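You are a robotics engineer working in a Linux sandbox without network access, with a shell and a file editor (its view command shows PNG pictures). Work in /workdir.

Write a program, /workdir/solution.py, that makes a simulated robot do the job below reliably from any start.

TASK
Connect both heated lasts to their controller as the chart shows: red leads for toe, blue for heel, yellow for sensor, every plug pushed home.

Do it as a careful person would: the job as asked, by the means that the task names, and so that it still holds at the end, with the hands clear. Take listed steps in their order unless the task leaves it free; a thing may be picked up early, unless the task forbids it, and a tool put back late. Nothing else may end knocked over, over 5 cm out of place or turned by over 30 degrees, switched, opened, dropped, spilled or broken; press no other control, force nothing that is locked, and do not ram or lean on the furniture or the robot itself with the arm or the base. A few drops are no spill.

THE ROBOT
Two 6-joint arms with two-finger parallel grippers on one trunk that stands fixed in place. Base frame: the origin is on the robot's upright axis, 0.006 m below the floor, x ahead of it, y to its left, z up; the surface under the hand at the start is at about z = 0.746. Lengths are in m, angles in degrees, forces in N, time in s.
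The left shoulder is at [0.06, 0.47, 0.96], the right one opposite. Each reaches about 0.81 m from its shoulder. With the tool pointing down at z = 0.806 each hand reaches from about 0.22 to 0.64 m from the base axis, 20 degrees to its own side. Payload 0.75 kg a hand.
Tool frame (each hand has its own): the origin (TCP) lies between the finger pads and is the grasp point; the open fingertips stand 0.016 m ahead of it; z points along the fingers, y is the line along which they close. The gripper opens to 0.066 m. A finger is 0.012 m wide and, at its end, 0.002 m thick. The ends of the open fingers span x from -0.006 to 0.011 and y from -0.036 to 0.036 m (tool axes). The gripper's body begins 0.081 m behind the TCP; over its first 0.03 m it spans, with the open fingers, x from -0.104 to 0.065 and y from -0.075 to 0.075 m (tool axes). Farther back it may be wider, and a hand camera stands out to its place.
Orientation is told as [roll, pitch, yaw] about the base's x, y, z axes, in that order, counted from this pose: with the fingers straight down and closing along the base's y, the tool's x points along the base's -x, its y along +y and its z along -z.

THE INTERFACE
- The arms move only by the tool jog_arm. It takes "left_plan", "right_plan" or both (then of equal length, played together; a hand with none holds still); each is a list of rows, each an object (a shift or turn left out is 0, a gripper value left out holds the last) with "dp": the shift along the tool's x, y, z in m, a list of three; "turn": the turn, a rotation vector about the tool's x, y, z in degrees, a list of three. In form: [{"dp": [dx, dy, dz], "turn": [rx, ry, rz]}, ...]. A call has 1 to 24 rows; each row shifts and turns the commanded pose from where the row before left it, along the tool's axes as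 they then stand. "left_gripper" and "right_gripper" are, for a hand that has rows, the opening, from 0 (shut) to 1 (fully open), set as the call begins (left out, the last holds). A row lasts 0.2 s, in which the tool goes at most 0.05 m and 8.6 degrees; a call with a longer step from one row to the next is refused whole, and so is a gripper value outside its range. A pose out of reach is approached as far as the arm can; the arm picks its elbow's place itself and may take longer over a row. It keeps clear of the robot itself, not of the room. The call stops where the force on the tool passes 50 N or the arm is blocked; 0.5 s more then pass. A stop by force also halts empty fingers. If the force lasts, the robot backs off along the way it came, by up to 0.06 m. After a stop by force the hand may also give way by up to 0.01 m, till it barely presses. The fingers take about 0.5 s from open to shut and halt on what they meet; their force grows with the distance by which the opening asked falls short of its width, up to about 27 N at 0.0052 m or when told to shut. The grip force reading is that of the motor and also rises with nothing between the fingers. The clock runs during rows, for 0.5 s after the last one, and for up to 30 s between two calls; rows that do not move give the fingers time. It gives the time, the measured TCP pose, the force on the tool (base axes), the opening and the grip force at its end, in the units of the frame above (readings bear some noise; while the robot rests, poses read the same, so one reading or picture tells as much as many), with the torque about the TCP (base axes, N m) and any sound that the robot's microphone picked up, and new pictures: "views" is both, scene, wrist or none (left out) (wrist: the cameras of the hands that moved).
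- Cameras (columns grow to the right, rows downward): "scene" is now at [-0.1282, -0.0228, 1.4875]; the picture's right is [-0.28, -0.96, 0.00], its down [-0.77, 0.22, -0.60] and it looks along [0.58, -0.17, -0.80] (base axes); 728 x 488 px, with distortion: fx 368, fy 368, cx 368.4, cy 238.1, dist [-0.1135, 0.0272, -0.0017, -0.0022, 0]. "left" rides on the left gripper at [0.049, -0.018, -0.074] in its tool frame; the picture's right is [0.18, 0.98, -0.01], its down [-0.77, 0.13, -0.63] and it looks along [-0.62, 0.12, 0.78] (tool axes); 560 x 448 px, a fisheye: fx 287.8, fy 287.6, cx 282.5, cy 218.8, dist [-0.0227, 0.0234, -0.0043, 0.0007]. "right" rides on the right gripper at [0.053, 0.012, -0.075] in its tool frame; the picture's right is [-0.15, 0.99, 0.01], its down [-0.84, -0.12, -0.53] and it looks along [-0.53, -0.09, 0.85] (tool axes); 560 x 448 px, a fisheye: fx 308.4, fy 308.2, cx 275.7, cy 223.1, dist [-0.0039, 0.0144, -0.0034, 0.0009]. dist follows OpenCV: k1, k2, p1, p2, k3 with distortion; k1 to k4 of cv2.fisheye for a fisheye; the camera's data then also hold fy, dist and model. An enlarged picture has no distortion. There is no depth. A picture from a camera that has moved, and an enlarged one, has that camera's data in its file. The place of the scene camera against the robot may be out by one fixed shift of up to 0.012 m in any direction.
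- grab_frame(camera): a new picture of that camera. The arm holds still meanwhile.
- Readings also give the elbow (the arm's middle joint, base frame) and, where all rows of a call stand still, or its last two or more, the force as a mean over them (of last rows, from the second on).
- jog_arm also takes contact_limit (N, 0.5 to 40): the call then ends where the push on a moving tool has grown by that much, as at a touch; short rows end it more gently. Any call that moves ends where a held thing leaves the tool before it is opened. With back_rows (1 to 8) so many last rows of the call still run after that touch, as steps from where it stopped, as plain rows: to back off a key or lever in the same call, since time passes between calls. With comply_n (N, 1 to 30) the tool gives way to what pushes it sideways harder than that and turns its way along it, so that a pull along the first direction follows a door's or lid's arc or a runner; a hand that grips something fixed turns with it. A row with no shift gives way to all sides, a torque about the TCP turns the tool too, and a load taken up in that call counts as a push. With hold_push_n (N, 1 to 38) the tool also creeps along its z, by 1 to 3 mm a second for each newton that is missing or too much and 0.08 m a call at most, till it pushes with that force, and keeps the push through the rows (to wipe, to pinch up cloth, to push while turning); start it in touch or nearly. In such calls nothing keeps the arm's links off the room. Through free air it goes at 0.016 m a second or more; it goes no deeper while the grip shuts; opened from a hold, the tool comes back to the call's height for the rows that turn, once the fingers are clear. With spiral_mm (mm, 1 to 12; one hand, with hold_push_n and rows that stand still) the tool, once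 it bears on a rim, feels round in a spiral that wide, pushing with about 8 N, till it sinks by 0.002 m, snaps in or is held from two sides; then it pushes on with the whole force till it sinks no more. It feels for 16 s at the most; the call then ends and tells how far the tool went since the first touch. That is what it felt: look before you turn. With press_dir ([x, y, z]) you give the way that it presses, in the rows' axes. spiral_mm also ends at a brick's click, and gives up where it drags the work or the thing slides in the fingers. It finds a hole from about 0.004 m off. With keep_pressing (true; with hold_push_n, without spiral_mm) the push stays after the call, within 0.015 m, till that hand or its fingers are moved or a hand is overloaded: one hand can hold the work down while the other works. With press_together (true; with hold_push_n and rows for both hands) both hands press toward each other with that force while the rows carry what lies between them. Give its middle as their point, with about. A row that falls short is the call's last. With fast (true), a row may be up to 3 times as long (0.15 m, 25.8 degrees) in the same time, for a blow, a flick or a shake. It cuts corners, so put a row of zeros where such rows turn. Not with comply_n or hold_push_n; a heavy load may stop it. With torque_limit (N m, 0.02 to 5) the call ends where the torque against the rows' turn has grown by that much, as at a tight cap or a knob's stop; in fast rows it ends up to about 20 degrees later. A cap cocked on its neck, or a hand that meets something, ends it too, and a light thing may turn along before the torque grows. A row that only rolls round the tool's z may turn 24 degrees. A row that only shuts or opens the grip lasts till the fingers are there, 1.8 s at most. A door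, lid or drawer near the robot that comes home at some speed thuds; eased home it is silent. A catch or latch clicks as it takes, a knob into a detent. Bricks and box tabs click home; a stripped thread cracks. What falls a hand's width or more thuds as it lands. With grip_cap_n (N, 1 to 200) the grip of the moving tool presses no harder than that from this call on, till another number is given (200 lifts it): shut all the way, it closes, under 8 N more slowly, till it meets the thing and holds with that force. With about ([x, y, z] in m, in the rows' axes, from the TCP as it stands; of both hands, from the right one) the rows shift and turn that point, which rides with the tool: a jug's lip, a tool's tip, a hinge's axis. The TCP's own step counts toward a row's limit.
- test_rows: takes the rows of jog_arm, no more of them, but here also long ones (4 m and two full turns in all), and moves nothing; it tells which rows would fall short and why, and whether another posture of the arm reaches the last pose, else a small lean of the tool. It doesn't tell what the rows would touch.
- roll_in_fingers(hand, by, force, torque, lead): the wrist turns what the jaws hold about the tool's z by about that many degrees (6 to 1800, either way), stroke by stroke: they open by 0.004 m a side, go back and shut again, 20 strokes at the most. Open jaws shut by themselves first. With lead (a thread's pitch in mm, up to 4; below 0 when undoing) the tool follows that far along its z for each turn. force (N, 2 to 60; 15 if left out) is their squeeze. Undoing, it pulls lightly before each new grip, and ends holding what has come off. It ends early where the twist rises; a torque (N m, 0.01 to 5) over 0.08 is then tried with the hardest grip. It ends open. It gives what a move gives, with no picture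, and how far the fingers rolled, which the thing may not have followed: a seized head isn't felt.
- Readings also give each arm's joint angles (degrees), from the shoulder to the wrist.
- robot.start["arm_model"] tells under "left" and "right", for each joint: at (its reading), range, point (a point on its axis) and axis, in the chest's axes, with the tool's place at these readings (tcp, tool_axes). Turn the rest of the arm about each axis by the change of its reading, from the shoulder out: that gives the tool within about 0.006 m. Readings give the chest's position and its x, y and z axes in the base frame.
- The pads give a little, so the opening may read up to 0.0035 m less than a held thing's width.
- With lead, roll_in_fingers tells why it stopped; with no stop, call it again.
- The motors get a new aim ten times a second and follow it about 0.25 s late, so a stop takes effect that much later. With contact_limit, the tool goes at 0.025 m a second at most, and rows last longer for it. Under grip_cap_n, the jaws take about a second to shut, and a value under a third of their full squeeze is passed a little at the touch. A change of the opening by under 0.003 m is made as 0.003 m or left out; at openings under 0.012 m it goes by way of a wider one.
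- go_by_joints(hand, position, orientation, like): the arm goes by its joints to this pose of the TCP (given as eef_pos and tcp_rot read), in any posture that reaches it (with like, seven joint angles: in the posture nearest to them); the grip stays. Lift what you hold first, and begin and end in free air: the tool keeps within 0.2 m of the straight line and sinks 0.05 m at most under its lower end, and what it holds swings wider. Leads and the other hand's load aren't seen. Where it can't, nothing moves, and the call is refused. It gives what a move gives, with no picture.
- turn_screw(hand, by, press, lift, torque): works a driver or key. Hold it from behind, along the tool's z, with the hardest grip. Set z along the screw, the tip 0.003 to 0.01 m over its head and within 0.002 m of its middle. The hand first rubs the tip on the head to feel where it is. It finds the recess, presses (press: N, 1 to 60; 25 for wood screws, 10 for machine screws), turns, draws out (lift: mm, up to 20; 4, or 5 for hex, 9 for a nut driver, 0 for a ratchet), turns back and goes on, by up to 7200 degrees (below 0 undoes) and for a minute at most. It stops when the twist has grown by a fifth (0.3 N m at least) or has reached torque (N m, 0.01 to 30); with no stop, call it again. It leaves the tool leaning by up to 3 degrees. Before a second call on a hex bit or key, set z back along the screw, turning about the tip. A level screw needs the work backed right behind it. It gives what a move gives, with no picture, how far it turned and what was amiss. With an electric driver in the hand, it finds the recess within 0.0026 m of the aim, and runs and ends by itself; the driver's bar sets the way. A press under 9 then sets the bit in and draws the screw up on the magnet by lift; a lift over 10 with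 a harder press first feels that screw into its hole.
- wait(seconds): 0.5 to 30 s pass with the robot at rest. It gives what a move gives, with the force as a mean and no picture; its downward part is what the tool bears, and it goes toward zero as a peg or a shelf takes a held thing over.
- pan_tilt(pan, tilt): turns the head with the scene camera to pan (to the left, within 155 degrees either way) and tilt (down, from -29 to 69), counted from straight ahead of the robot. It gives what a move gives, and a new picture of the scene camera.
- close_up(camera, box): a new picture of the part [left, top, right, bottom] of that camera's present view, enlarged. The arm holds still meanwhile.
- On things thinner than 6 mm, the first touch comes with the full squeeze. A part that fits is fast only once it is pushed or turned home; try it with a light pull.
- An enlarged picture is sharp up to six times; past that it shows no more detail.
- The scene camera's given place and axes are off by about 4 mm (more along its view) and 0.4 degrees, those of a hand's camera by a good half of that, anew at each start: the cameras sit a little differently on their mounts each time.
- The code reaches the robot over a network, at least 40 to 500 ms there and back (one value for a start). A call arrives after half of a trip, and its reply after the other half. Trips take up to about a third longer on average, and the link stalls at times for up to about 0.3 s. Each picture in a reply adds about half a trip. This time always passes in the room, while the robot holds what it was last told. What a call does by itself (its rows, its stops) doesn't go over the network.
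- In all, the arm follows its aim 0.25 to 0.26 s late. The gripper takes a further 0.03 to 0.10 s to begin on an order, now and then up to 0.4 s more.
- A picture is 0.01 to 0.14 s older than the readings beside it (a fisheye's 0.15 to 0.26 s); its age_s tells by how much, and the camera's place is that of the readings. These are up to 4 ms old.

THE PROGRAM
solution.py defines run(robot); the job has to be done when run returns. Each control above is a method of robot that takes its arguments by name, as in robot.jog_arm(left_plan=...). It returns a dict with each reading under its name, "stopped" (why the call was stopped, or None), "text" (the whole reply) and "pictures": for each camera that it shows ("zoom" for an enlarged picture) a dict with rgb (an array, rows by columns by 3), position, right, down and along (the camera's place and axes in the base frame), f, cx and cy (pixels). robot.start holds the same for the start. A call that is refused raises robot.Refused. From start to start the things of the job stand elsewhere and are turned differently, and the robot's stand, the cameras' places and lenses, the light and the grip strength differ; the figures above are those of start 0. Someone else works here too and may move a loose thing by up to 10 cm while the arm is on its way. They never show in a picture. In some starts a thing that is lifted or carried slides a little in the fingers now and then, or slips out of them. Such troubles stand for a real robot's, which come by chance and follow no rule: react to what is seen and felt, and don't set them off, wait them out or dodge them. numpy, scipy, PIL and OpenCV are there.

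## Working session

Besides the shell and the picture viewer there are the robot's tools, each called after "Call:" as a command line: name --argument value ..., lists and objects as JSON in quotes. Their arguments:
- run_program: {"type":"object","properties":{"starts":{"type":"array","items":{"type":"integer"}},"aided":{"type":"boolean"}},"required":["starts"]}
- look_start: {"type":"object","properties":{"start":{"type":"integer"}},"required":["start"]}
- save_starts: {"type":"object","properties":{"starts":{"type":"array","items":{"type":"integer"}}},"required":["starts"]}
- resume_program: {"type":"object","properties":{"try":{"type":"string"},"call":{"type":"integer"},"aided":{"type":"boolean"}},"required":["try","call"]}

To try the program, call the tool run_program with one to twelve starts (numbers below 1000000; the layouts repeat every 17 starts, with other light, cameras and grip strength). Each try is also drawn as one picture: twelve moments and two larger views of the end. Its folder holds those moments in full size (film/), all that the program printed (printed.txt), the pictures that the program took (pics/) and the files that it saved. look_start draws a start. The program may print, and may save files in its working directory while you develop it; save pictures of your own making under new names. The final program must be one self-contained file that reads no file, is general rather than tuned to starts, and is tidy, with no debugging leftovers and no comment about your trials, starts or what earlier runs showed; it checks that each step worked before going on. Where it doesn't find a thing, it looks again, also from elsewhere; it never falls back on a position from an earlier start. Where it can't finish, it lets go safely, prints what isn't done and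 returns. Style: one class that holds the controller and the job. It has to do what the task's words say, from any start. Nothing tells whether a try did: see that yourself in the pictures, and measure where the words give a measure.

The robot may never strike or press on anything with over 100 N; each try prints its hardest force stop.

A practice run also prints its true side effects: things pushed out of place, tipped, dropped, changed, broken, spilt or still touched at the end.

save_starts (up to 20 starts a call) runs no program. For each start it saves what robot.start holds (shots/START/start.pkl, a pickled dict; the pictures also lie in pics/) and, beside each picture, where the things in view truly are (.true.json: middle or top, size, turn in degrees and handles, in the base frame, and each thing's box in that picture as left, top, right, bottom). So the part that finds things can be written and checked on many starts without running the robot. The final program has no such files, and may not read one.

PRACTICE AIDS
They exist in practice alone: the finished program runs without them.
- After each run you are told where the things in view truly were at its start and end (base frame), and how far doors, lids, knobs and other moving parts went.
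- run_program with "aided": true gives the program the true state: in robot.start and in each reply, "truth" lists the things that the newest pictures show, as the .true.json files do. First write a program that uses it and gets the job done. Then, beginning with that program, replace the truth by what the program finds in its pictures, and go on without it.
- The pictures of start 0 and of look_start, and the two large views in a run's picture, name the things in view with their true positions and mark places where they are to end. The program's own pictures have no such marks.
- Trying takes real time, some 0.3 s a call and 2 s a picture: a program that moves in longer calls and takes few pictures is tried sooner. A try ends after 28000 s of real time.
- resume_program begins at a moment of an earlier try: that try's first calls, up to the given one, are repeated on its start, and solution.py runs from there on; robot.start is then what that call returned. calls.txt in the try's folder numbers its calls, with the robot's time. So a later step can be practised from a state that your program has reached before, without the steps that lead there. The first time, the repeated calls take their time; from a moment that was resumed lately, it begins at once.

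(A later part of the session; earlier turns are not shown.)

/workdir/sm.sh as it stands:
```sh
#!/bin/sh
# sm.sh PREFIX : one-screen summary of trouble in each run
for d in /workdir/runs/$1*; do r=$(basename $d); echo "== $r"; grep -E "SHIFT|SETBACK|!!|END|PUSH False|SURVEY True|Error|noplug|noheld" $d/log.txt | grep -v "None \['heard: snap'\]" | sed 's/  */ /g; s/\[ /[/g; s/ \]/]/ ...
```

```bash
cd /workdir && ./sm.sh 059 2>&1 | tail -60; cat b.sh
```

```text
 405 END 12 missing [] steps 13 t=1084
== 059_start354
 63 STEP left blue 4 cost 2.5 at [-61.3 11.2 -32.6] [-50.6] grasp [-30 0 -0] z11 SHIFT-shift [-90 11.2 -32.6] [-78.6]
 134 STEP left yellow 5 cost 3.5 at [-43.9 128.9 -32.6] [-82] grasp [-15 22 0] z15 SHIFT-shift [-90 128.9 -32.6] [-87.1]
 206 STEP left yellow 5 cost 2.4 at [-120.4 -17.3 -32.6] [-73.3] grasp [-15 0 -0] z11 SHIFT-shift [-125 22.7 -32.6] [-79.2]
 419 END 12 missing [] steps 15 t=1112
== 059_start355
 41 STEP right blue 4 cost 4.6 at [-50.7 120.7 -34.3] [-125.5] grasp [-30 -12 180] z13 SHIFT-shift [-160 80.7 -34.3] [-80.2]
 353 STEP right red 0 cost 3.0 at [-235.8 342 -34.3] [108.4] grasp [-42 0 -0] z10 SHIFT-shift [-125 302 -34.3] [74.6]
 399 END 12 missing [] steps 14 t=1047
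== 059_start356
 41 STEP left blue 1 cost 3.4 at [-52 339.5 -32.5] [90.7] grasp [-15 -22 -0] z15 SHIFT-shift [-90 339.5 -32.5] [58]
 196 STEP left red 3 cost 3.8 at [-148.9 171 -32.5] [-59.7] grasp [-15 0 -0] z9 SHIFT-drag [-160 251 -32.5] [-70.6]
 209 !! SHED 4
 230 SURVEY True home [0, 1, 4, 7, 10] ['r#o', 'ro?', 'b##', 'b##', 'yoo', 'yoo'] t=613
 400 STEP right red 9 cost 3.8 at [-150.6 -169.5 -32.5] [-20.9] grasp [-15 0 -0] z9 SHIFT-drag [-200 -89.5 -32.5] [-22.4]
 416 SURVEY True home [0, 1, 2, 3, 4, 5, 6, 7, 8, 10, 11] ['r##', 'ro#', 'b##', 'b##', 'y##', 'y##'] t=1144
 443 END 12 missing [] steps 15 t=1215
== 059_start357
 40 STEP left blue 1 cost 4.5 at [-14.6 435.7 -34.4] [89.5] grasp [15 -12 -0] z13 SHIFT-shift [-125 355.7 -34.4] [91.8]
 113 STEP right blue 4 cost 4.4 at [-15.5 39.2 -34.4] [-47] grasp [-15 22 0] z15 SHIFT-shift [-90 -0.8 -34.4] [-34.9]
 122 SETBACK the fingers did not close on the plug's sides
 129 STEP left yellow 2 cost 5.2 at [-55.3 350.5 -34.4] [105.4] grasp [15 -12 -0] z13 SHIFT-shift [-200 310.5 -34.4] [91.7]
 175 STEP left blue 4 cost 6.0 at [-50.7 78.1 -34.4] [-57.2] grasp [-42 0 -0] z8 SHIFT-drag [-160 78.1 -34.4] [-14.5]
 193 SURVEY True home [7, 9, 10] ['ro#', 'roo', 'b##', 'boo', 'yoo', 'yoo'] t=546
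 306 !! jog_arm stopped in row 4 (right hand): the force on the tool passed its limit at 50 N 
 336 PUSH False [0.5 -0.1 -0.5] 6:[0.5 0.2 -0.5] end [0.2 -0.3 -0.5]
 473 END 12 missing [] steps 16 t=1352
== 059_start358
 38 STEP left yellow 2 cost 4.1 at [-51.9 421.4 -32] [92.5] grasp [-30 0 180] z11 SHIFT-shift [-125 381.4 -32] [74.3]
 165 STEP left yellow 5 cost 3.5 at [-45.7 74.5 -32] [-84.3] grasp [-15 22 0] z16 SHIFT-shift [-125 34.5 -32] [-40.7]
 389 STEP left blue 1 cost 3.0 at [-244.3 288.8 -32] [106.7] grasp [0 12 -0] z13 SHIFT-shift [-200 248.8 -32] [65.7]
 434 END 12 missing [] steps 15 t=1266
== 059_start359
 65 STEP right yellow 5 cost 4.6 at [-35.4 -7.7 -33.5] [-81.3] grasp [-15 22 0] z15 SHIFT-shift [-90 32.3 -33.5] [-45]
 127 PUSH False [0.2 -1 0.4] 6:[0.3 -0.8 0.5] end [0 -1.1 0.5]
 392 END 12 missing [] steps 13 t=1099
== 059_start360
 65 STEP right red 6 cost 5.1 at [-16.3 -126.6 -32.3] [-32.7] grasp [-42 0 -0] z10 SHIFT-shift [-90 -6.6 -32.3] [24.4]
 401 END 12 missing [] steps 13 t=1193
== 059_start361
 38 STEP right yellow 5 cost 3.5 at [-75.5 27.7 -34.3] [-103.7] grasp [15 12 0] z13 SHIFT-shift [-160 27.7 -34.3] [-76.3]
 192 STEP right yellow 2 cost 5.6 at [-138.4 202.3 -34.3] [82.9] grasp [-30 0 -0] z9 SHIFT-drag [-125 122.3 -34.3] [99.4]
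 209 SURVEY True home [5, 6, 7, 9, 10] ['r##', 'roo', 'b##', 'boo', 'yoo', 'yo#'] t=545
 209 STEP left yellow 2 cost 6.2 at [-161.6 242 -34.3] [105] grasp [-15 0 180] z15 SHIFT-shift [-200 162 -34.3] [111.5]
 339 STEP right red 3 cost 4.6 at [-240.2 79.2 -34.3] [-110.5] grasp [15 -12 -0] z13 SHIFT-shift [-160 79.2 -34.3] [-46]
 442 END 12 missing [] steps 16 t=1187
== 059_start362
 40 STEP right yellow 5 cost 4.2 at [-37.9 -3.8 -32.5] [-59.7] grasp [-30 22 -0] z15 SHIFT-shift [-160 -3.8 -32.5] [-82.2]
 163 STEP left red 0 cost 3.6 at [-43.4 338.1 -32.5] [72.4] grasp [-30 -12 -0] z14 SHIFT-shift [-125 298.1 -32.5] [49.1]
 180 STEP left yellow 2 cost 4.4 at [-21.2 296 -32.5] [60.1] grasp [-30 -22 0] z15 SHIFT-shift [-90 256 -32.5] [81.8]
 284 STEP right blue 10 cost 7.1 at [-155.5 -223.9 -32.5] [-55] grasp [-15 0 -0] z9 SHIFT-drag [-160 -183.9 -32.5] [-69]
 301 SURVEY True home [1, 4, 6, 7, 8, 9, 11] ['r##', 'roo', 'b##', 'bo#', 'y##', 'yoo'] t=910
 438 END 12 missing [] steps 16 t=1336
== 059_start363
 41 STEP right blue 7 cost 3.3 at [-63.3 -76.1 -33] [105] grasp [15 -12 -0] z14 SHIFT-shift [-200 -76.1 -33] [137.6]
 85 STEP right yellow 5 cost 5.0 at [-48.7 14.9 -33] [-92.3] grasp [-15 -22 180] z15 SHIFT-shift [-160 14.9 -33] [-122.4]
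 184 STEP right blue 10 cost 6.0 at [-63.7 -269 -33] [-55.3] grasp [-15 0 -0] z9 SHIFT-drag [-125 -229 -33] [-55.2]
 204 SURVEY True home [2, 5, 6, 9] ['r##', 'roo', 'boo', 'boo', 'y##', 'yoo'] t=556
 428 END 12 missing [] steps 15 t=1237
#!/bin/sh
cd /workdir
cat vis.py lead.py arm.py job.py > core.py
if [ "$1" = final ]; then cp core.py solution.py; else cat core.py dev.py $1 > solution.py; fi
python -c "import ast;ast.parse(open('solution.py').read())"
```

```bash
cd /workdir && ./b.sh final && awk 'length>120' solution.py | wc -l && wc solution.py && python -c "import ast;ast.parse(open('solution.py').read())" && grep -n "open(\|np.save\|imwrite\|truth\|pickle\|DEBUG\|dev" solution.py | head
```

```text
0
 1782 11371 93593 solution.py
```

```bash
cd /workdir && sed -n 1,520p solution.py
```

```text
"""Connects two heated lasts to their controller with six colour-coded leads.

The head camera finds the row of sockets and follows each cable from plug to plug. Each hand first
learns on the sockets how its readings are off. Then, one plug at a time and with a new look before
each step, a hand homes in on the plug, measures how it sits in the fingers, guides its pin to the
socket by sight and pushes until it is heard to snap in. A plug that lies awkwardly is first laid
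down elsewhere, drawn out by its cable, or lifted clear by the lead's other plug.

Poses are 4 x 4 matrices; lengths are in metres.
"""
import collections
import contextlib
import functools
import itertools
from types import SimpleNamespace

import cv2
import numpy as np
from scipy import ndimage
from scipy.spatial.distance import cdist
from scipy.spatial.transform import Rotation

# The sockets are numbered from left to right: four groups, each with toe, heel and sensor.
COLOURS = ("red", "blue", "yellow")
GROUPS = ("left last", "controller's left side", "controller's right side", "right last")

# Nominal sizes of the equipment; those of sockets and plugs are multiplied by one measured scale.
PITCH = 0.046
SOCKET_HEIGHT = 0.040
RING_OUTER, RING_INNER = 0.0125, 0.00725
UNIT_SPACING = 0.29
BODY = np.array([0.0135, 0.007, 0.007])
BODY_ROUND = 0.0025
BOOT_LENGTH, BOOT_WIDE, BOOT_NARROW = 0.009, 0.0046, 0.00325
PIN = {"red": 0.0093, "blue": 0.0093, "yellow": 0.0135}
CABLE, CABLE_RADIUS = 0.305, 0.0023
TRACE_STEP = 0.004

# The arms and hands.
HANDS = ("left", "right")
UPPER_ARM = np.array([0.05955, 0, 0.3])
FOREARM, HAND, FINGERTIP, FULL_OPENING, PAD_GIVE = 0.3, 0.1998, 0.016, 0.066, 0.0006
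FINGER_EDGE = ((0.011, 0.0007, 0.01), (-0.003, 0.0028, -0.037))
FINGER_POINTS = 36
PALM = np.array([[[-0.034, -0.075, -0.11], [0.034, 0.075, -0.086]], [[0.03, -0.028, -0.09], [0.066, 0.028, -0.066]]])
FINGERS_DOWN = np.diag([-1.0, 1, -1])
MOST_LEAN = np.radians(69.5)

# How the joints trail their aims: N m a radian, sag a metre of lever, friction, and the waist's limit.
STIFFNESS = np.array([75, 220, 200, 60, 37, 10.4])
SAG = np.radians([0, 2.3, 1.4, 3.5, 4, 0])
STICTION = np.radians([0.25, 0.76, 0.45, 0, 0, 0])
MOST_LAG = np.radians(6.9)

# How far off the shoulder's place, the joints' zeros, their sag and the camera's mount may be.
ERROR_WIDTHS = np.r_[[0.01] * 3, np.radians([1.5, 1.5, 1.5, 3, 3, 3, 1, 1.5, 1.5, 4, 4, 1]), [0.002] * 3, [0.004] * 3]

# How the hands work.
PARKED = {"left": (0.3, 0.5, 1.06), "right": (0.3, -0.5, 1.06)}
OPENING, SHUT = 0.026, 0.001
MOST_SKEW = np.radians(12)
MOST_ATTEMPTS, MOST_PRESSES, MOST_LIFTS = 18, 7, 3

# What the hands keep clear of: the robot's own deck (base frame) and the equipment (panel frame).
DECK = np.array([[[-1, -1, 0], [0.182, 1, 0.835]]])
UNITS = np.array([[[0, -0.158, -1], [0.13, 0.158, 0.085]],
                  [[0, -0.425, -1], [0.11, 0.425, 0.057]],
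                  [[0.01, 0.17, -1], [0.1, 0.425, 0.15]],
                  [[0.01, -0.425, -1], [0.1, -0.17, 0.15]],
                  [[0.13, -0.23, -1], [0.4, 1, 0.4]]])
PLUGGED = np.array([[-0.042, -0.006, -0.006], [0, 0.006, 0.006]])
BENCH_FRONT, BENCH_SIDE = -0.28, 0.47
DECK_SHADOW = 0.24


# ---------------------------------------------------------------- geometry

def unit(v):
    v = np.asarray(v, float)
    return v / np.maximum(np.linalg.norm(v, axis=-1, keepdims=True), 1e-12)


def turn(axis, angle):
    """Rotation matrix about a coordinate axis (0, 1, 2); the angle is in radians."""
    c, s = np.cos(angle), np.sin(angle)
    i, j = (axis + 1) % 3, (axis + 2) % 3
    m = np.eye(3)
    m[i, i], m[i, j], m[j, i], m[j, j] = c, -s, s, c
    return m


def pose(position=(0, 0, 0), axes=None):
    m = np.eye(4)
    m[:3, 3] = position
    if axes is not None:
        m[:3, :3] = axes
    return m


def inverse(m):
    return pose(-m[:3, :3].T @ m[:3, 3], m[:3, :3].T)


def apply(m, points):
    return np.asarray(points, float) @ m[:3, :3].T + m[:3, 3]


def twist(x):
    """The pose of a shift and a rotation vector."""
    return pose(x[:3], cv2.Rodrigues(np.asarray(x[3:6], float))[0])


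def untwist(m):
    return np.r_[m[:3, 3], Rotation.from_matrix(m[:3, :3]).as_rotvec()]


def heading(v):
    return np.arctan2(v[..., 1], v[..., 0])


def levelled(m):
    """A pose with its heading kept and its tilt taken out."""
    return pose(m[:3, 3], turn(2, heading(m[:3, 0])))


def robust_fit(residuals, x, sigma, cut, rounds=4):
    """Gauss-Newton with Tukey weights and a zero-mean prior of width sigma on x."""
    sigma = np.asarray(sigma, float)
    for _ in range(rounds):
        r = residuals(x)
        jac = np.stack([(residuals(x + d) - r) * 1e3 for d in np.diag(sigma * 1e-3)], 1)
        w = np.clip(1 - (r / cut) ** 2, 0, 1) ** 2 / (cut / 3) ** 2
        normal = jac.T @ (jac * w[:, None]) + np.eye(len(x))
        x = x - sigma * np.linalg.solve(normal, jac.T @ (w * r) + x / sigma)
    return x


# ---------------------------------------------------------------- pictures

def camera_pose(pic):
    axes = np.stack([pic["right"], pic["down"], pic["along"]], 1)
    return pose(pic["position"], Rotation.from_matrix(axes).as_matrix())


def lens(pic):
    matrix = np.array([[pic["f"], 0, pic["cx"]], [0, pic.get("fy", pic["f"]), pic["cy"]], [0, 0, 1.0]])
    return matrix, np.asarray(pic.get("dist", np.zeros(5)), float)


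def project(pic, points):
    """Pixels of points given in the camera's frame."""
    points = np.asarray(points, float)
    matrix, dist = lens(pic)
    flat = (points[..., :2] / np.maximum(points[..., 2:], 1e-3)).reshape(-1, 2)
    if pic.get("model") == "fisheye":
        pixels = cv2.fisheye.distortPoints(flat[None], matrix, dist)
    elif dist.any():
        flat = np.c_[np.clip(flat, -1.6, 1.6), np.ones(len(flat))]
        pixels = cv2.projectPoints(flat, np.zeros(3), np.zeros(3), matrix, dist)[0]
    else:
        pixels = flat * np.diag(matrix)[:2] + matrix[:2, 2]
    return pixels.reshape(points.shape[:-1] + (2,))


def rays(pic, pixels):
    """Lines of sight, in the camera's frame, through pixels."""
    undistort = cv2.fisheye.undistortPoints if pic.get("model") == "fisheye" else cv2.undistortPoints
    flat = undistort(np.array(pixels, float).reshape(-1, 1, 2), *lens(pic)).reshape(-1, 2)
    return unit(np.c_[flat, np.ones(len(flat))])


def on_plane(camera, sights, axis, level=0.0):
    """Where lines of sight meet the plane on which one coordinate equals level."""
    ways = sights @ camera[:3, :3].T
    return camera[:3, 3] + ways * ((level - camera[axis, 3]) / ways[..., axis])[..., None]


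def sample(image, pixels, outside=0.0):
    return ndimage.map_coordinates(image, [pixels[..., 1], pixels[..., 0]], order=1, cval=outside)


def layers(pic):
    """Maps of how red, blue, yellow and light each pixel is, after balancing the white."""
    if "layers" not in pic:
        rgb = cv2.GaussianBlur(pic["rgb"].astype(np.float32), (0, 0), 0.8) + 1
        some = rgb[::5, ::5].reshape(-1, 3)
        level = some.min(1)
        white = np.median(some[level >= 0.7 * np.percentile(level, 95)], 0)
        r, g, b = cv2.split(rgb / white)
        top = np.maximum(np.maximum(r, g), b)
        norm = top + 0.08
        pic["layers"] = {"red": (r - 2 * g + np.minimum(b, g)) / norm,
                         "blue": (b - r) / norm,
                         "yellow": (np.minimum(r, g) - b) / norm,
                         "light": top}
    return pic["layers"]


def mask(pic, shapes, margin):
    """A picture that is 1 within a margin of some convex shapes, each given by its pixels."""
    image = np.zeros(pic["rgb"].shape[:2], np.float32)
    for pixels in shapes:
        cv2.fillConvexPoly(image, cv2.convexHull(np.clip(pixels, -5000, 5000).astype(np.int32)), 1)
    return cv2.dilate(image, np.ones((2 * margin + 1,) * 2))


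def falling_edges(profiles, least):
    """Per row, where the profile falls most steeply (-1 to 1, the middle preferred) and by how much."""
    count = profiles.shape[1]
    place = np.linspace(-1, 1, count)
    slope = -np.nan_to_num(ndimage.gaussian_filter1d(profiles, 1.0, order=1, axis=1, mode="nearest"))
    best = np.clip(np.argmax(slope * (1 - 0.5 * place ** 2), 1), 3, count - 4)
    rows = np.arange(len(profiles))
    before, peak, after = (slope[rows, best + k] for k in (-1, 0, 1))
    shift = np.clip(0.5 * (after - before) / np.maximum(2 * peak - before - after, 1e-6), -1, 1)
    fall = np.nan_to_num(profiles[rows, best - 3] - profiles[rows, best + 3])
    return (best + shift) * 2 / (count - 1) - 1, (fall > least) & (peak >= np.maximum(before, after))


def circle(count):
    angles = (np.arange(count) + 0.5) * 2 * np.pi / count
    return np.stack([np.zeros(count), np.cos(angles), np.sin(angles)], 1)


# ---------------------------------------------------------------- sockets
# The panel frame has x into the units' fronts, y to the left along the row of sockets, z up.

def socket_row(scale):
    """The y of the twelve sockets in the panel frame, from left to right."""
    pitch = PITCH * scale
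    last = UNIT_SPACING - 0.587 * pitch
    middles = np.array([last, 1.5 * pitch, -1.5 * pitch, -last])
    return (middles[:, None] + pitch * np.array([1, 0, -1])).ravel()


def seek_rings(pic, camera, row, scale, reach, hidden=None):
    """Shifts the camera along the panel to where the picture shows the rings best."""
    cell = 0.001
    margin = reach + 0.02
    near = np.flatnonzero(np.abs(row - camera[1, 3]) < 0.1 + abs(camera[0, 3]))
    span = np.arange(-margin, margin + cell / 2, cell)
    ys, zs = np.meshgrid(span, span)
    radius = np.hypot(*np.mgrid[-18:19, -18:19]) * cell / scale
    ring = ((radius > RING_INNER + 0.0005) & (radius < RING_OUTER - 0.0005)).astype(np.float32)
    core = (radius < RING_INNER - 0.0005).astype(np.float32)
    halo = ((radius > RING_OUTER + 0.001) & (radius < RING_OUTER + 0.005)).astype(np.float32)
    kernel = ring / ring.sum() - 0.6 * core / core.sum() - 0.6 * halo / halo.sum()
    score = np.zeros_like(ys)
    for k in near:
        pixels = project(pic, apply(inverse(camera), np.stack([0 * ys, ys + row[k], zs], -1)))
        patch = np.clip(sample(layers(pic)[COLOURS[k % 3]], pixels), 0, 0.45)
        if hidden is not None:
            patch *= 1 - sample(hidden, pixels)
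        score += np.maximum(cv2.filter2D(patch, -1, kernel), 0) ** 2
    score[np.hypot(ys, zs) > reach] = 0
    best = np.argmax(score)
    return pose([0, -ys.flat[best], -zs.flat[best]]) @ camera


def fit_rings(pic, camera, row, scale, pivot, sigma, widths=(0.004, 0.003, 0.002), hidden=None):
    """Refines the camera's pose in the panel frame on the rings' edges.

    Gives the pose and, for each ring, the share of its edges that agree with it.
    """
    spokes = circle(32)
    index = np.repeat(np.arange(len(row)), 2 * len(spokes))
    way = np.tile(np.r_[spokes, -spokes], (len(row), 1))
    radius = np.tile(np.repeat([RING_OUTER, -RING_INNER], len(spokes)), len(row)) * scale
    centre = np.outer(row[index], [0, 1, 0])
    around, back = pose(pivot), pose(-np.asarray(pivot)) @ camera
    x = np.zeros(7)
    share = np.zeros(len(row))
    for width in widths:
        now = around @ twist(x) @ back
        steps = radius[:, None] + np.linspace(-width, width, 25)
        pixels = project(pic, apply(inverse(now), centre[:, None] + way[:, None] * steps[..., None]))
        profiles = np.empty(steps.shape)
        for k, colour in enumerate(COLOURS):
            profiles[index % 3 == k] = sample(layers(pic)[colour], pixels[index % 3 == k], np.nan)
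        light = sample(layers(pic)["light"], pixels) + 0.08
        place, found = falling_edges(profiles * light / light.max(1, keepdims=True), 0.06)
        edges = apply(inverse(now), centre + way * (radius + place * width)[:, None])
        if hidden is not None:
            found &= sample(hidden, project(pic, edges)) < 0.5
        if found.sum() < 8:
            return camera, np.zeros(len(row))

        def residuals(x):
            hits = on_plane(around @ twist(x) @ back, edges[found], 0)
            return np.linalg.norm(hits - centre[found], axis=1) - np.abs(radius[found] + x[6])

        x = robust_fit(residuals, x, np.r_[sigma, 0.0001], width * 1.2, 2)
        x = robust_fit(residuals, x, np.r_[sigma, 0.0001], width * 0.4, 3)
        good = np.abs(residuals(x)) < 0.0005
        share = np.bincount(index[found][good], minlength=len(row)) / (2 * len(spokes))
    return around @ twist(x) @ back, share


def ring_marks(pic):
    """The colour number and pixel of each coloured ring with a dark middle."""
    marks = []
    for k, colour in enumerate(COLOURS):
        layer = layers(pic)[colour]
        for level in (0.2, 0.3, 0.4, 0.5):
            outlines, tree = cv2.findContours((layer > level).astype(np.uint8), cv2.RETR_CCOMP, cv2.CHAIN_APPROX_NONE)
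            for hole, links in zip(outlines, tree[0] if outlines else ()):
                if links[3] < 0 or len(hole) < 12:
                    continue
                inner, outer = cv2.fitEllipse(hole), cv2.fitEllipse(outlines[links[3]])
                middle = np.array(outer[0])
                if (np.linalg.norm(middle - inner[0]) < 0.08 * outer[1][1]
                        and sample(layer, middle[None]) < level - 0.12
                        and 1.15 < outer[1][1] / max(inner[1][1], 1) < 2.6 and outer[1][0] > 0.4 * outer[1][1]
                        and all(np.linalg.norm(middle - other) > 4 for _, other in marks)):
                    marks.append((k, middle))
    return marks


def match_rings(pic, camera, row):
    """Moves the camera's pose in the panel frame so that most rings in its picture fall on sockets of their colour."""
    marks = ring_marks(pic)
    if not marks:
        return None
    colours, pixels = map(np.array, zip(*marks))
    sights, sockets = rays(pic, pixels), np.outer(row, [0, 1, 0])
    fitting = (colours[:, None] == np.arange(12) % 3) & (sights @ camera[0, :3] > 0.4)[:, None]

    def pairs(camera, limit):
        return np.nonzero(fitting & (cdist(on_plane(camera, sights, 0), sockets) < limit))

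    best, most = None, 1
    for mark, socket in zip(*pairs(camera, 0.1)):
        spot, x = on_plane(camera, sights[mark], 0), np.zeros(6)

        def moved(x):
            return pose(sockets[socket]) @ twist(x) @ pose(-spot) @ camera

        for limit in (0.05, 0.03, 0.015, 0.008, 0.004):
            seen, which = pairs(moved(x), limit)
            x = robust_fit(lambda x: (on_plane(moved(x), sights[seen], 0) - sockets[which])[:, 1:].ravel(),
                           x, [0.04, 0.02, 0.02, 0.3, 0.02, 0.2], 1.5 * limit, 2)
        score = len(pairs(moved(x), 0.003)[0]) - np.linalg.norm(spot - sockets[socket]) / 0.1
        if score > most:
            best, most = moved(x), score
    return best


def fit_panel(eye, colours, sights, height):
    """The panel's pose and scale from lines of sight to rings, and which sockets were among them."""
    def meet(level):
        return (eye + sights * ((level - eye[2]) / sights[:, 2])[:, None])[:, :2]

    def sockets(x):
        return x[:2] + np.outer(socket_row(1 + x[4]), [-np.sin(x[3]), np.cos(x[3])])

    def pairs(x, limit):
        gaps = np.linalg.norm(meet(height + x[2])[:, None] - sockets(x), axis=2)
        return np.nonzero((gaps < limit) & (colours[:, None] == np.arange(12) % 3))

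    spots, best, most = meet(height), None, 0
    for i in np.flatnonzero(colours == 0):
        for j in np.flatnonzero(colours > 0):
            step = (spots[i] - spots[j]) / colours[j]
            scale = np.linalg.norm(step) / PITCH
            if abs(scale - 1) > 0.15 or step[1] < abs(step[0]):
                continue
            for red in socket_row(scale)[::3]:
                x = np.r_[spots[i] - unit(step) * red, 0, np.arctan2(-step[0], step[1]), scale - 1]
                for limit in (0.025, 0.012, 0.004):
                    seen, which = pairs(x, limit)
                    x = robust_fit(lambda x: (meet(height + x[2])[seen] - sockets(x)[which]).ravel(),
                                   x, [3, 3, 0.03, 1, 0.05], 1.5 * limit, 2)
                which = set(pairs(x, 0.003)[1])
                if len(which) > most:
                    best, most = (pose([x[0], x[1], height + x[2]], turn(2, x[3])), 1 + x[4], which), len(which)
            if most == 12:
                return best
    return best


# ---------------------------------------------------------------- plugs
# A plug's frame has its origin in the middle of the body and x toward the pin.

def plug_outlines(pic, plug, scale):
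    """Outlines of the body and the boot, each as model points and pixels; plug is in the camera's frame."""
    signs = np.array([[a, b, c] for a in (-1, 1) for b in (-1, 1) for c in (-1, 1)])
    corners = signs * (BODY - BODY_ROUND) * scale
    sight = unit(corners - inverse(plug)[:3, 3])
    side = unit(np.cross(sight, plug[0, :3]))
    ring = circle(20)
    rounds = ring[None, :, 1:2] * side[:, None] + ring[None, :, 2:] * np.cross(sight, side)[:, None]
    body = (corners[:, None] + rounds * BODY_ROUND * scale).reshape(-1, 3)
    boot = np.r_[ring * BOOT_WIDE - [BODY[0], 0, 0], ring * BOOT_NARROW - [BODY[0] + BOOT_LENGTH, 0, 0]] * scale
    outlines = []
    for points in (body, boot):
        pixels = np.clip(project(pic, apply(plug, points)), -5000, 5000).astype(np.float32)
        hull = cv2.convexHull(pixels, returnPoints=False)[:, 0]
        outlines.append((points[hull], pixels[hull]))
    return outlines


def spread(points, pixels, count):
    """Evenly spaced model points along an outline, with their outward directions in the picture."""
    points, pixels = np.r_[points, points[:1]], np.r_[pixels, pixels[:1]]
    sides = np.diff(pixels, axis=0)
    ends = np.r_[0, np.cumsum(np.linalg.norm(sides, axis=1))]
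    places = (np.arange(count) + 0.5) * ends[-1] / count
    along = unit(sides[np.clip(np.searchsorted(ends, places) - 1, 0, len(sides) - 1)])
    return np.stack([np.interp(places, ends, c) for c in points.T], 1), np.c_[along[:, 1], -along[:, 0]]


def depth_inside(outline, pixels):
    return np.array([cv2.pointPolygonTest(outline, (float(u), float(v)), True) for u, v in pixels])


def fit_plug(pic, colour, plug, scale, sigma, hidden=None):
    """Refines a plug's pose in the camera's frame on its outline; also gives the share that agrees."""
    tint = np.maximum(layers(pic)[colour], 0)
    blackness = -tint - np.minimum(layers(pic)["light"], 0.7)
    x, share = np.zeros(6), 0.0
    for width in (0.004, 0.003, 0.002, 0.0015):
        now = plug @ twist(x)
        per_metre = pic["f"] / max(np.linalg.norm(now[:3, 3]), 0.03)
        body, boot = plug_outlines(pic, now, scale)
        from_behind = inverse(now)[0, 3] < -BODY[0] * scale
        points, normals, targets, tried = [], [], [], 0
        for part, other, image, count, covered in ((body, boot, tint, 56, from_behind),
                                                   (boot, body, blackness, 28, not from_behind)):
            model, out = spread(*part, count)
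            pixels = project(pic, apply(now, model))
            shown = depth_inside(other[1], pixels) < (-0.0003 * per_metre if covered else np.inf)
            if hidden is not None and part is body:
                shown &= sample(hidden, pixels) < 0.5
            steps = np.linspace(-width, width, 25) * per_metre
            place, found = falling_edges(sample(image, pixels[:, None] + out[:, None] * steps[:, None], np.nan), 0.07)
            found &= shown
            tried += shown.sum()
            points.append(model[found])
            normals.append(out[found])
            targets.append((pixels + out * (place * width * per_metre)[:, None])[found])
        points, normals, targets = (np.concatenate(v) for v in (points, normals, targets))
        if len(points) < 10:
            return now, 0.0

        def residuals(x):
            return ((project(pic, apply(plug @ twist(x), points)) - targets) * normals).sum(1) / per_metre

        x = robust_fit(residuals, x, sigma, width * 1.3, 2)
        x = robust_fit(residuals, x, sigma, width * 0.5, 2)
        share = (np.abs(residuals(x)) < max(0.0004, 0.8 / per_metre)).sum() / tried
    return plug @ twist(x), share


def seek_plug(pic, colour, plug, scale, reach, sizes=(0.93, 1.0, 1.08)):
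    """Moves a plug's pose (camera frame) by up to reach to where the picture shows that shape best."""
    distance = np.linalg.norm(plug[:3, 3])
    shrink = min(1.0, 1200 * distance / pic["f"])
    per_metre = shrink * pic["f"] / distance
    tint, light = (cv2.resize(layers(pic)[name], None, fx=shrink, fy=shrink, interpolation=cv2.INTER_AREA)
                   for name in (colour, "light"))
    tint = np.clip((tint - 0.15) / 0.25, 0, 1)
    dark = np.clip((0.6 - light) / 0.25, 0, 1) * (1 - tint)
    middle = project(pic, plug[:3, 3])
    rows, columns = np.indices(tint.shape)
    away = np.hypot(columns - middle[0] * shrink, rows - middle[1] * shrink) / (reach * per_metre)
    half = int(0.032 * per_metre)
    best = (-np.inf, plug)
    for size in sizes:
        body, boot = (cv2.fillConvexPoly(np.zeros((2 * half + 1,) * 2, np.float32),
                                         np.round((pixels - middle) * shrink * size + half).astype(np.int32), 1)
                      for _, pixels in plug_outlines(pic, plug, scale))
        both = np.maximum(body, boot)
        body, boot = (both - boot, boot) if inverse(plug)[0, 3] < 0 else (body, both - body)
        halo = cv2.dilate(both, np.ones((7, 7))) - both
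        score = (cv2.filter2D(tint, -1, body / body.sum() - 0.7 * halo / halo.sum(), borderType=cv2.BORDER_CONSTANT)
                 + 0.4 * cv2.filter2D(dark, -1, boot / max(boot.sum(), 1), borderType=cv2.BORDER_CONSTANT))
        score = np.where(away < 1, score - 0.1 * away ** 2, -np.inf)
        k = np.argmax(score)
        if score.flat[k] > best[0]:
            sight = rays(pic, (np.array([columns.flat[k], rows.flat[k]]) + 0.5) / shrink - 0.5)[0]
            best = (score.flat[k], pose(sight * distance / size, plug[:3, :3]))
    return best[1]


def standoff(pic, colour, plug, scale):
    """How far a plug stands back along its axis from that pose (camera frame); None if there is no plug."""
    back = np.arange(-0.024, 0.016, 0.00025)
    line = np.outer(back + (BODY[0] + BOOT_LENGTH) * scale, [-1, 0, 0]) + [0, 0, CABLE_RADIUS]
    pixels = project(pic, apply(plug, line))
    tint = sample(layers(pic)[colour], pixels)
    rise = ndimage.gaussian_filter1d(tint * sample(layers(pic)["light"], pixels), 4, order=1)
    return back[np.argmax(rise * (back > -0.005))] if np.median(tint[back < -0.012]) > 0.15 else None


# ---------------------------------------------------------------- leads on the bench

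def top_view(pics, cameras, level, low, high):
    """Joins pictures taken from one place into a view from above of the plane z = level, 1 mm a pixel."""
    eye = cameras[0][:3, 3]
    view = {"position": eye, "right": [0, -1, 0], "down": [-1, 0, 0], "along": [0, 0, -1],
            "f": (eye[2] - level) * 1000, "cx": (high[1] - eye[1]) * 1000, "cy": (high[0] - eye[0]) * 1000}
    rows, columns = (int((high[k] - low[k]) * 250) for k in (0, 1))
    v, u = np.mgrid[:rows, :columns] * 0.004 + 0.0015
    points = np.stack([high[0] - v, high[1] - u, np.full(u.shape, level)], -1)
    joined, total = {name: 0 for name in COLOURS + ("light",)}, 0
    for pic, camera in zip(pics, cameras):
        pixels = project(pic, apply(inverse(camera), points)).astype(np.float32)
        pixels = cv2.resize(np.clip(pixels, -5000, 5000), None, fx=4, fy=4)
        size = np.float32(pic["rgb"].shape[1::-1]) - 1
        weight = np.clip(np.minimum(pixels, size - pixels).min(-1), 0, 60) ** 2
        total = total + weight
        for name in joined:
            joined[name] = joined[name] + weight * cv2.remap(layers(pic)[name], pixels, None, cv2.INTER_LINEAR)
    view["layers"] = {name: layer / np.maximum(total, 1e-6) for name, layer in joined.items()}
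    return view


def cable_map(view, colour):
    """How much each pixel of a top view looks like a cable of that colour, from 0 to 1."""
    tint = np.maximum(layers(view)[colour], 0)
```

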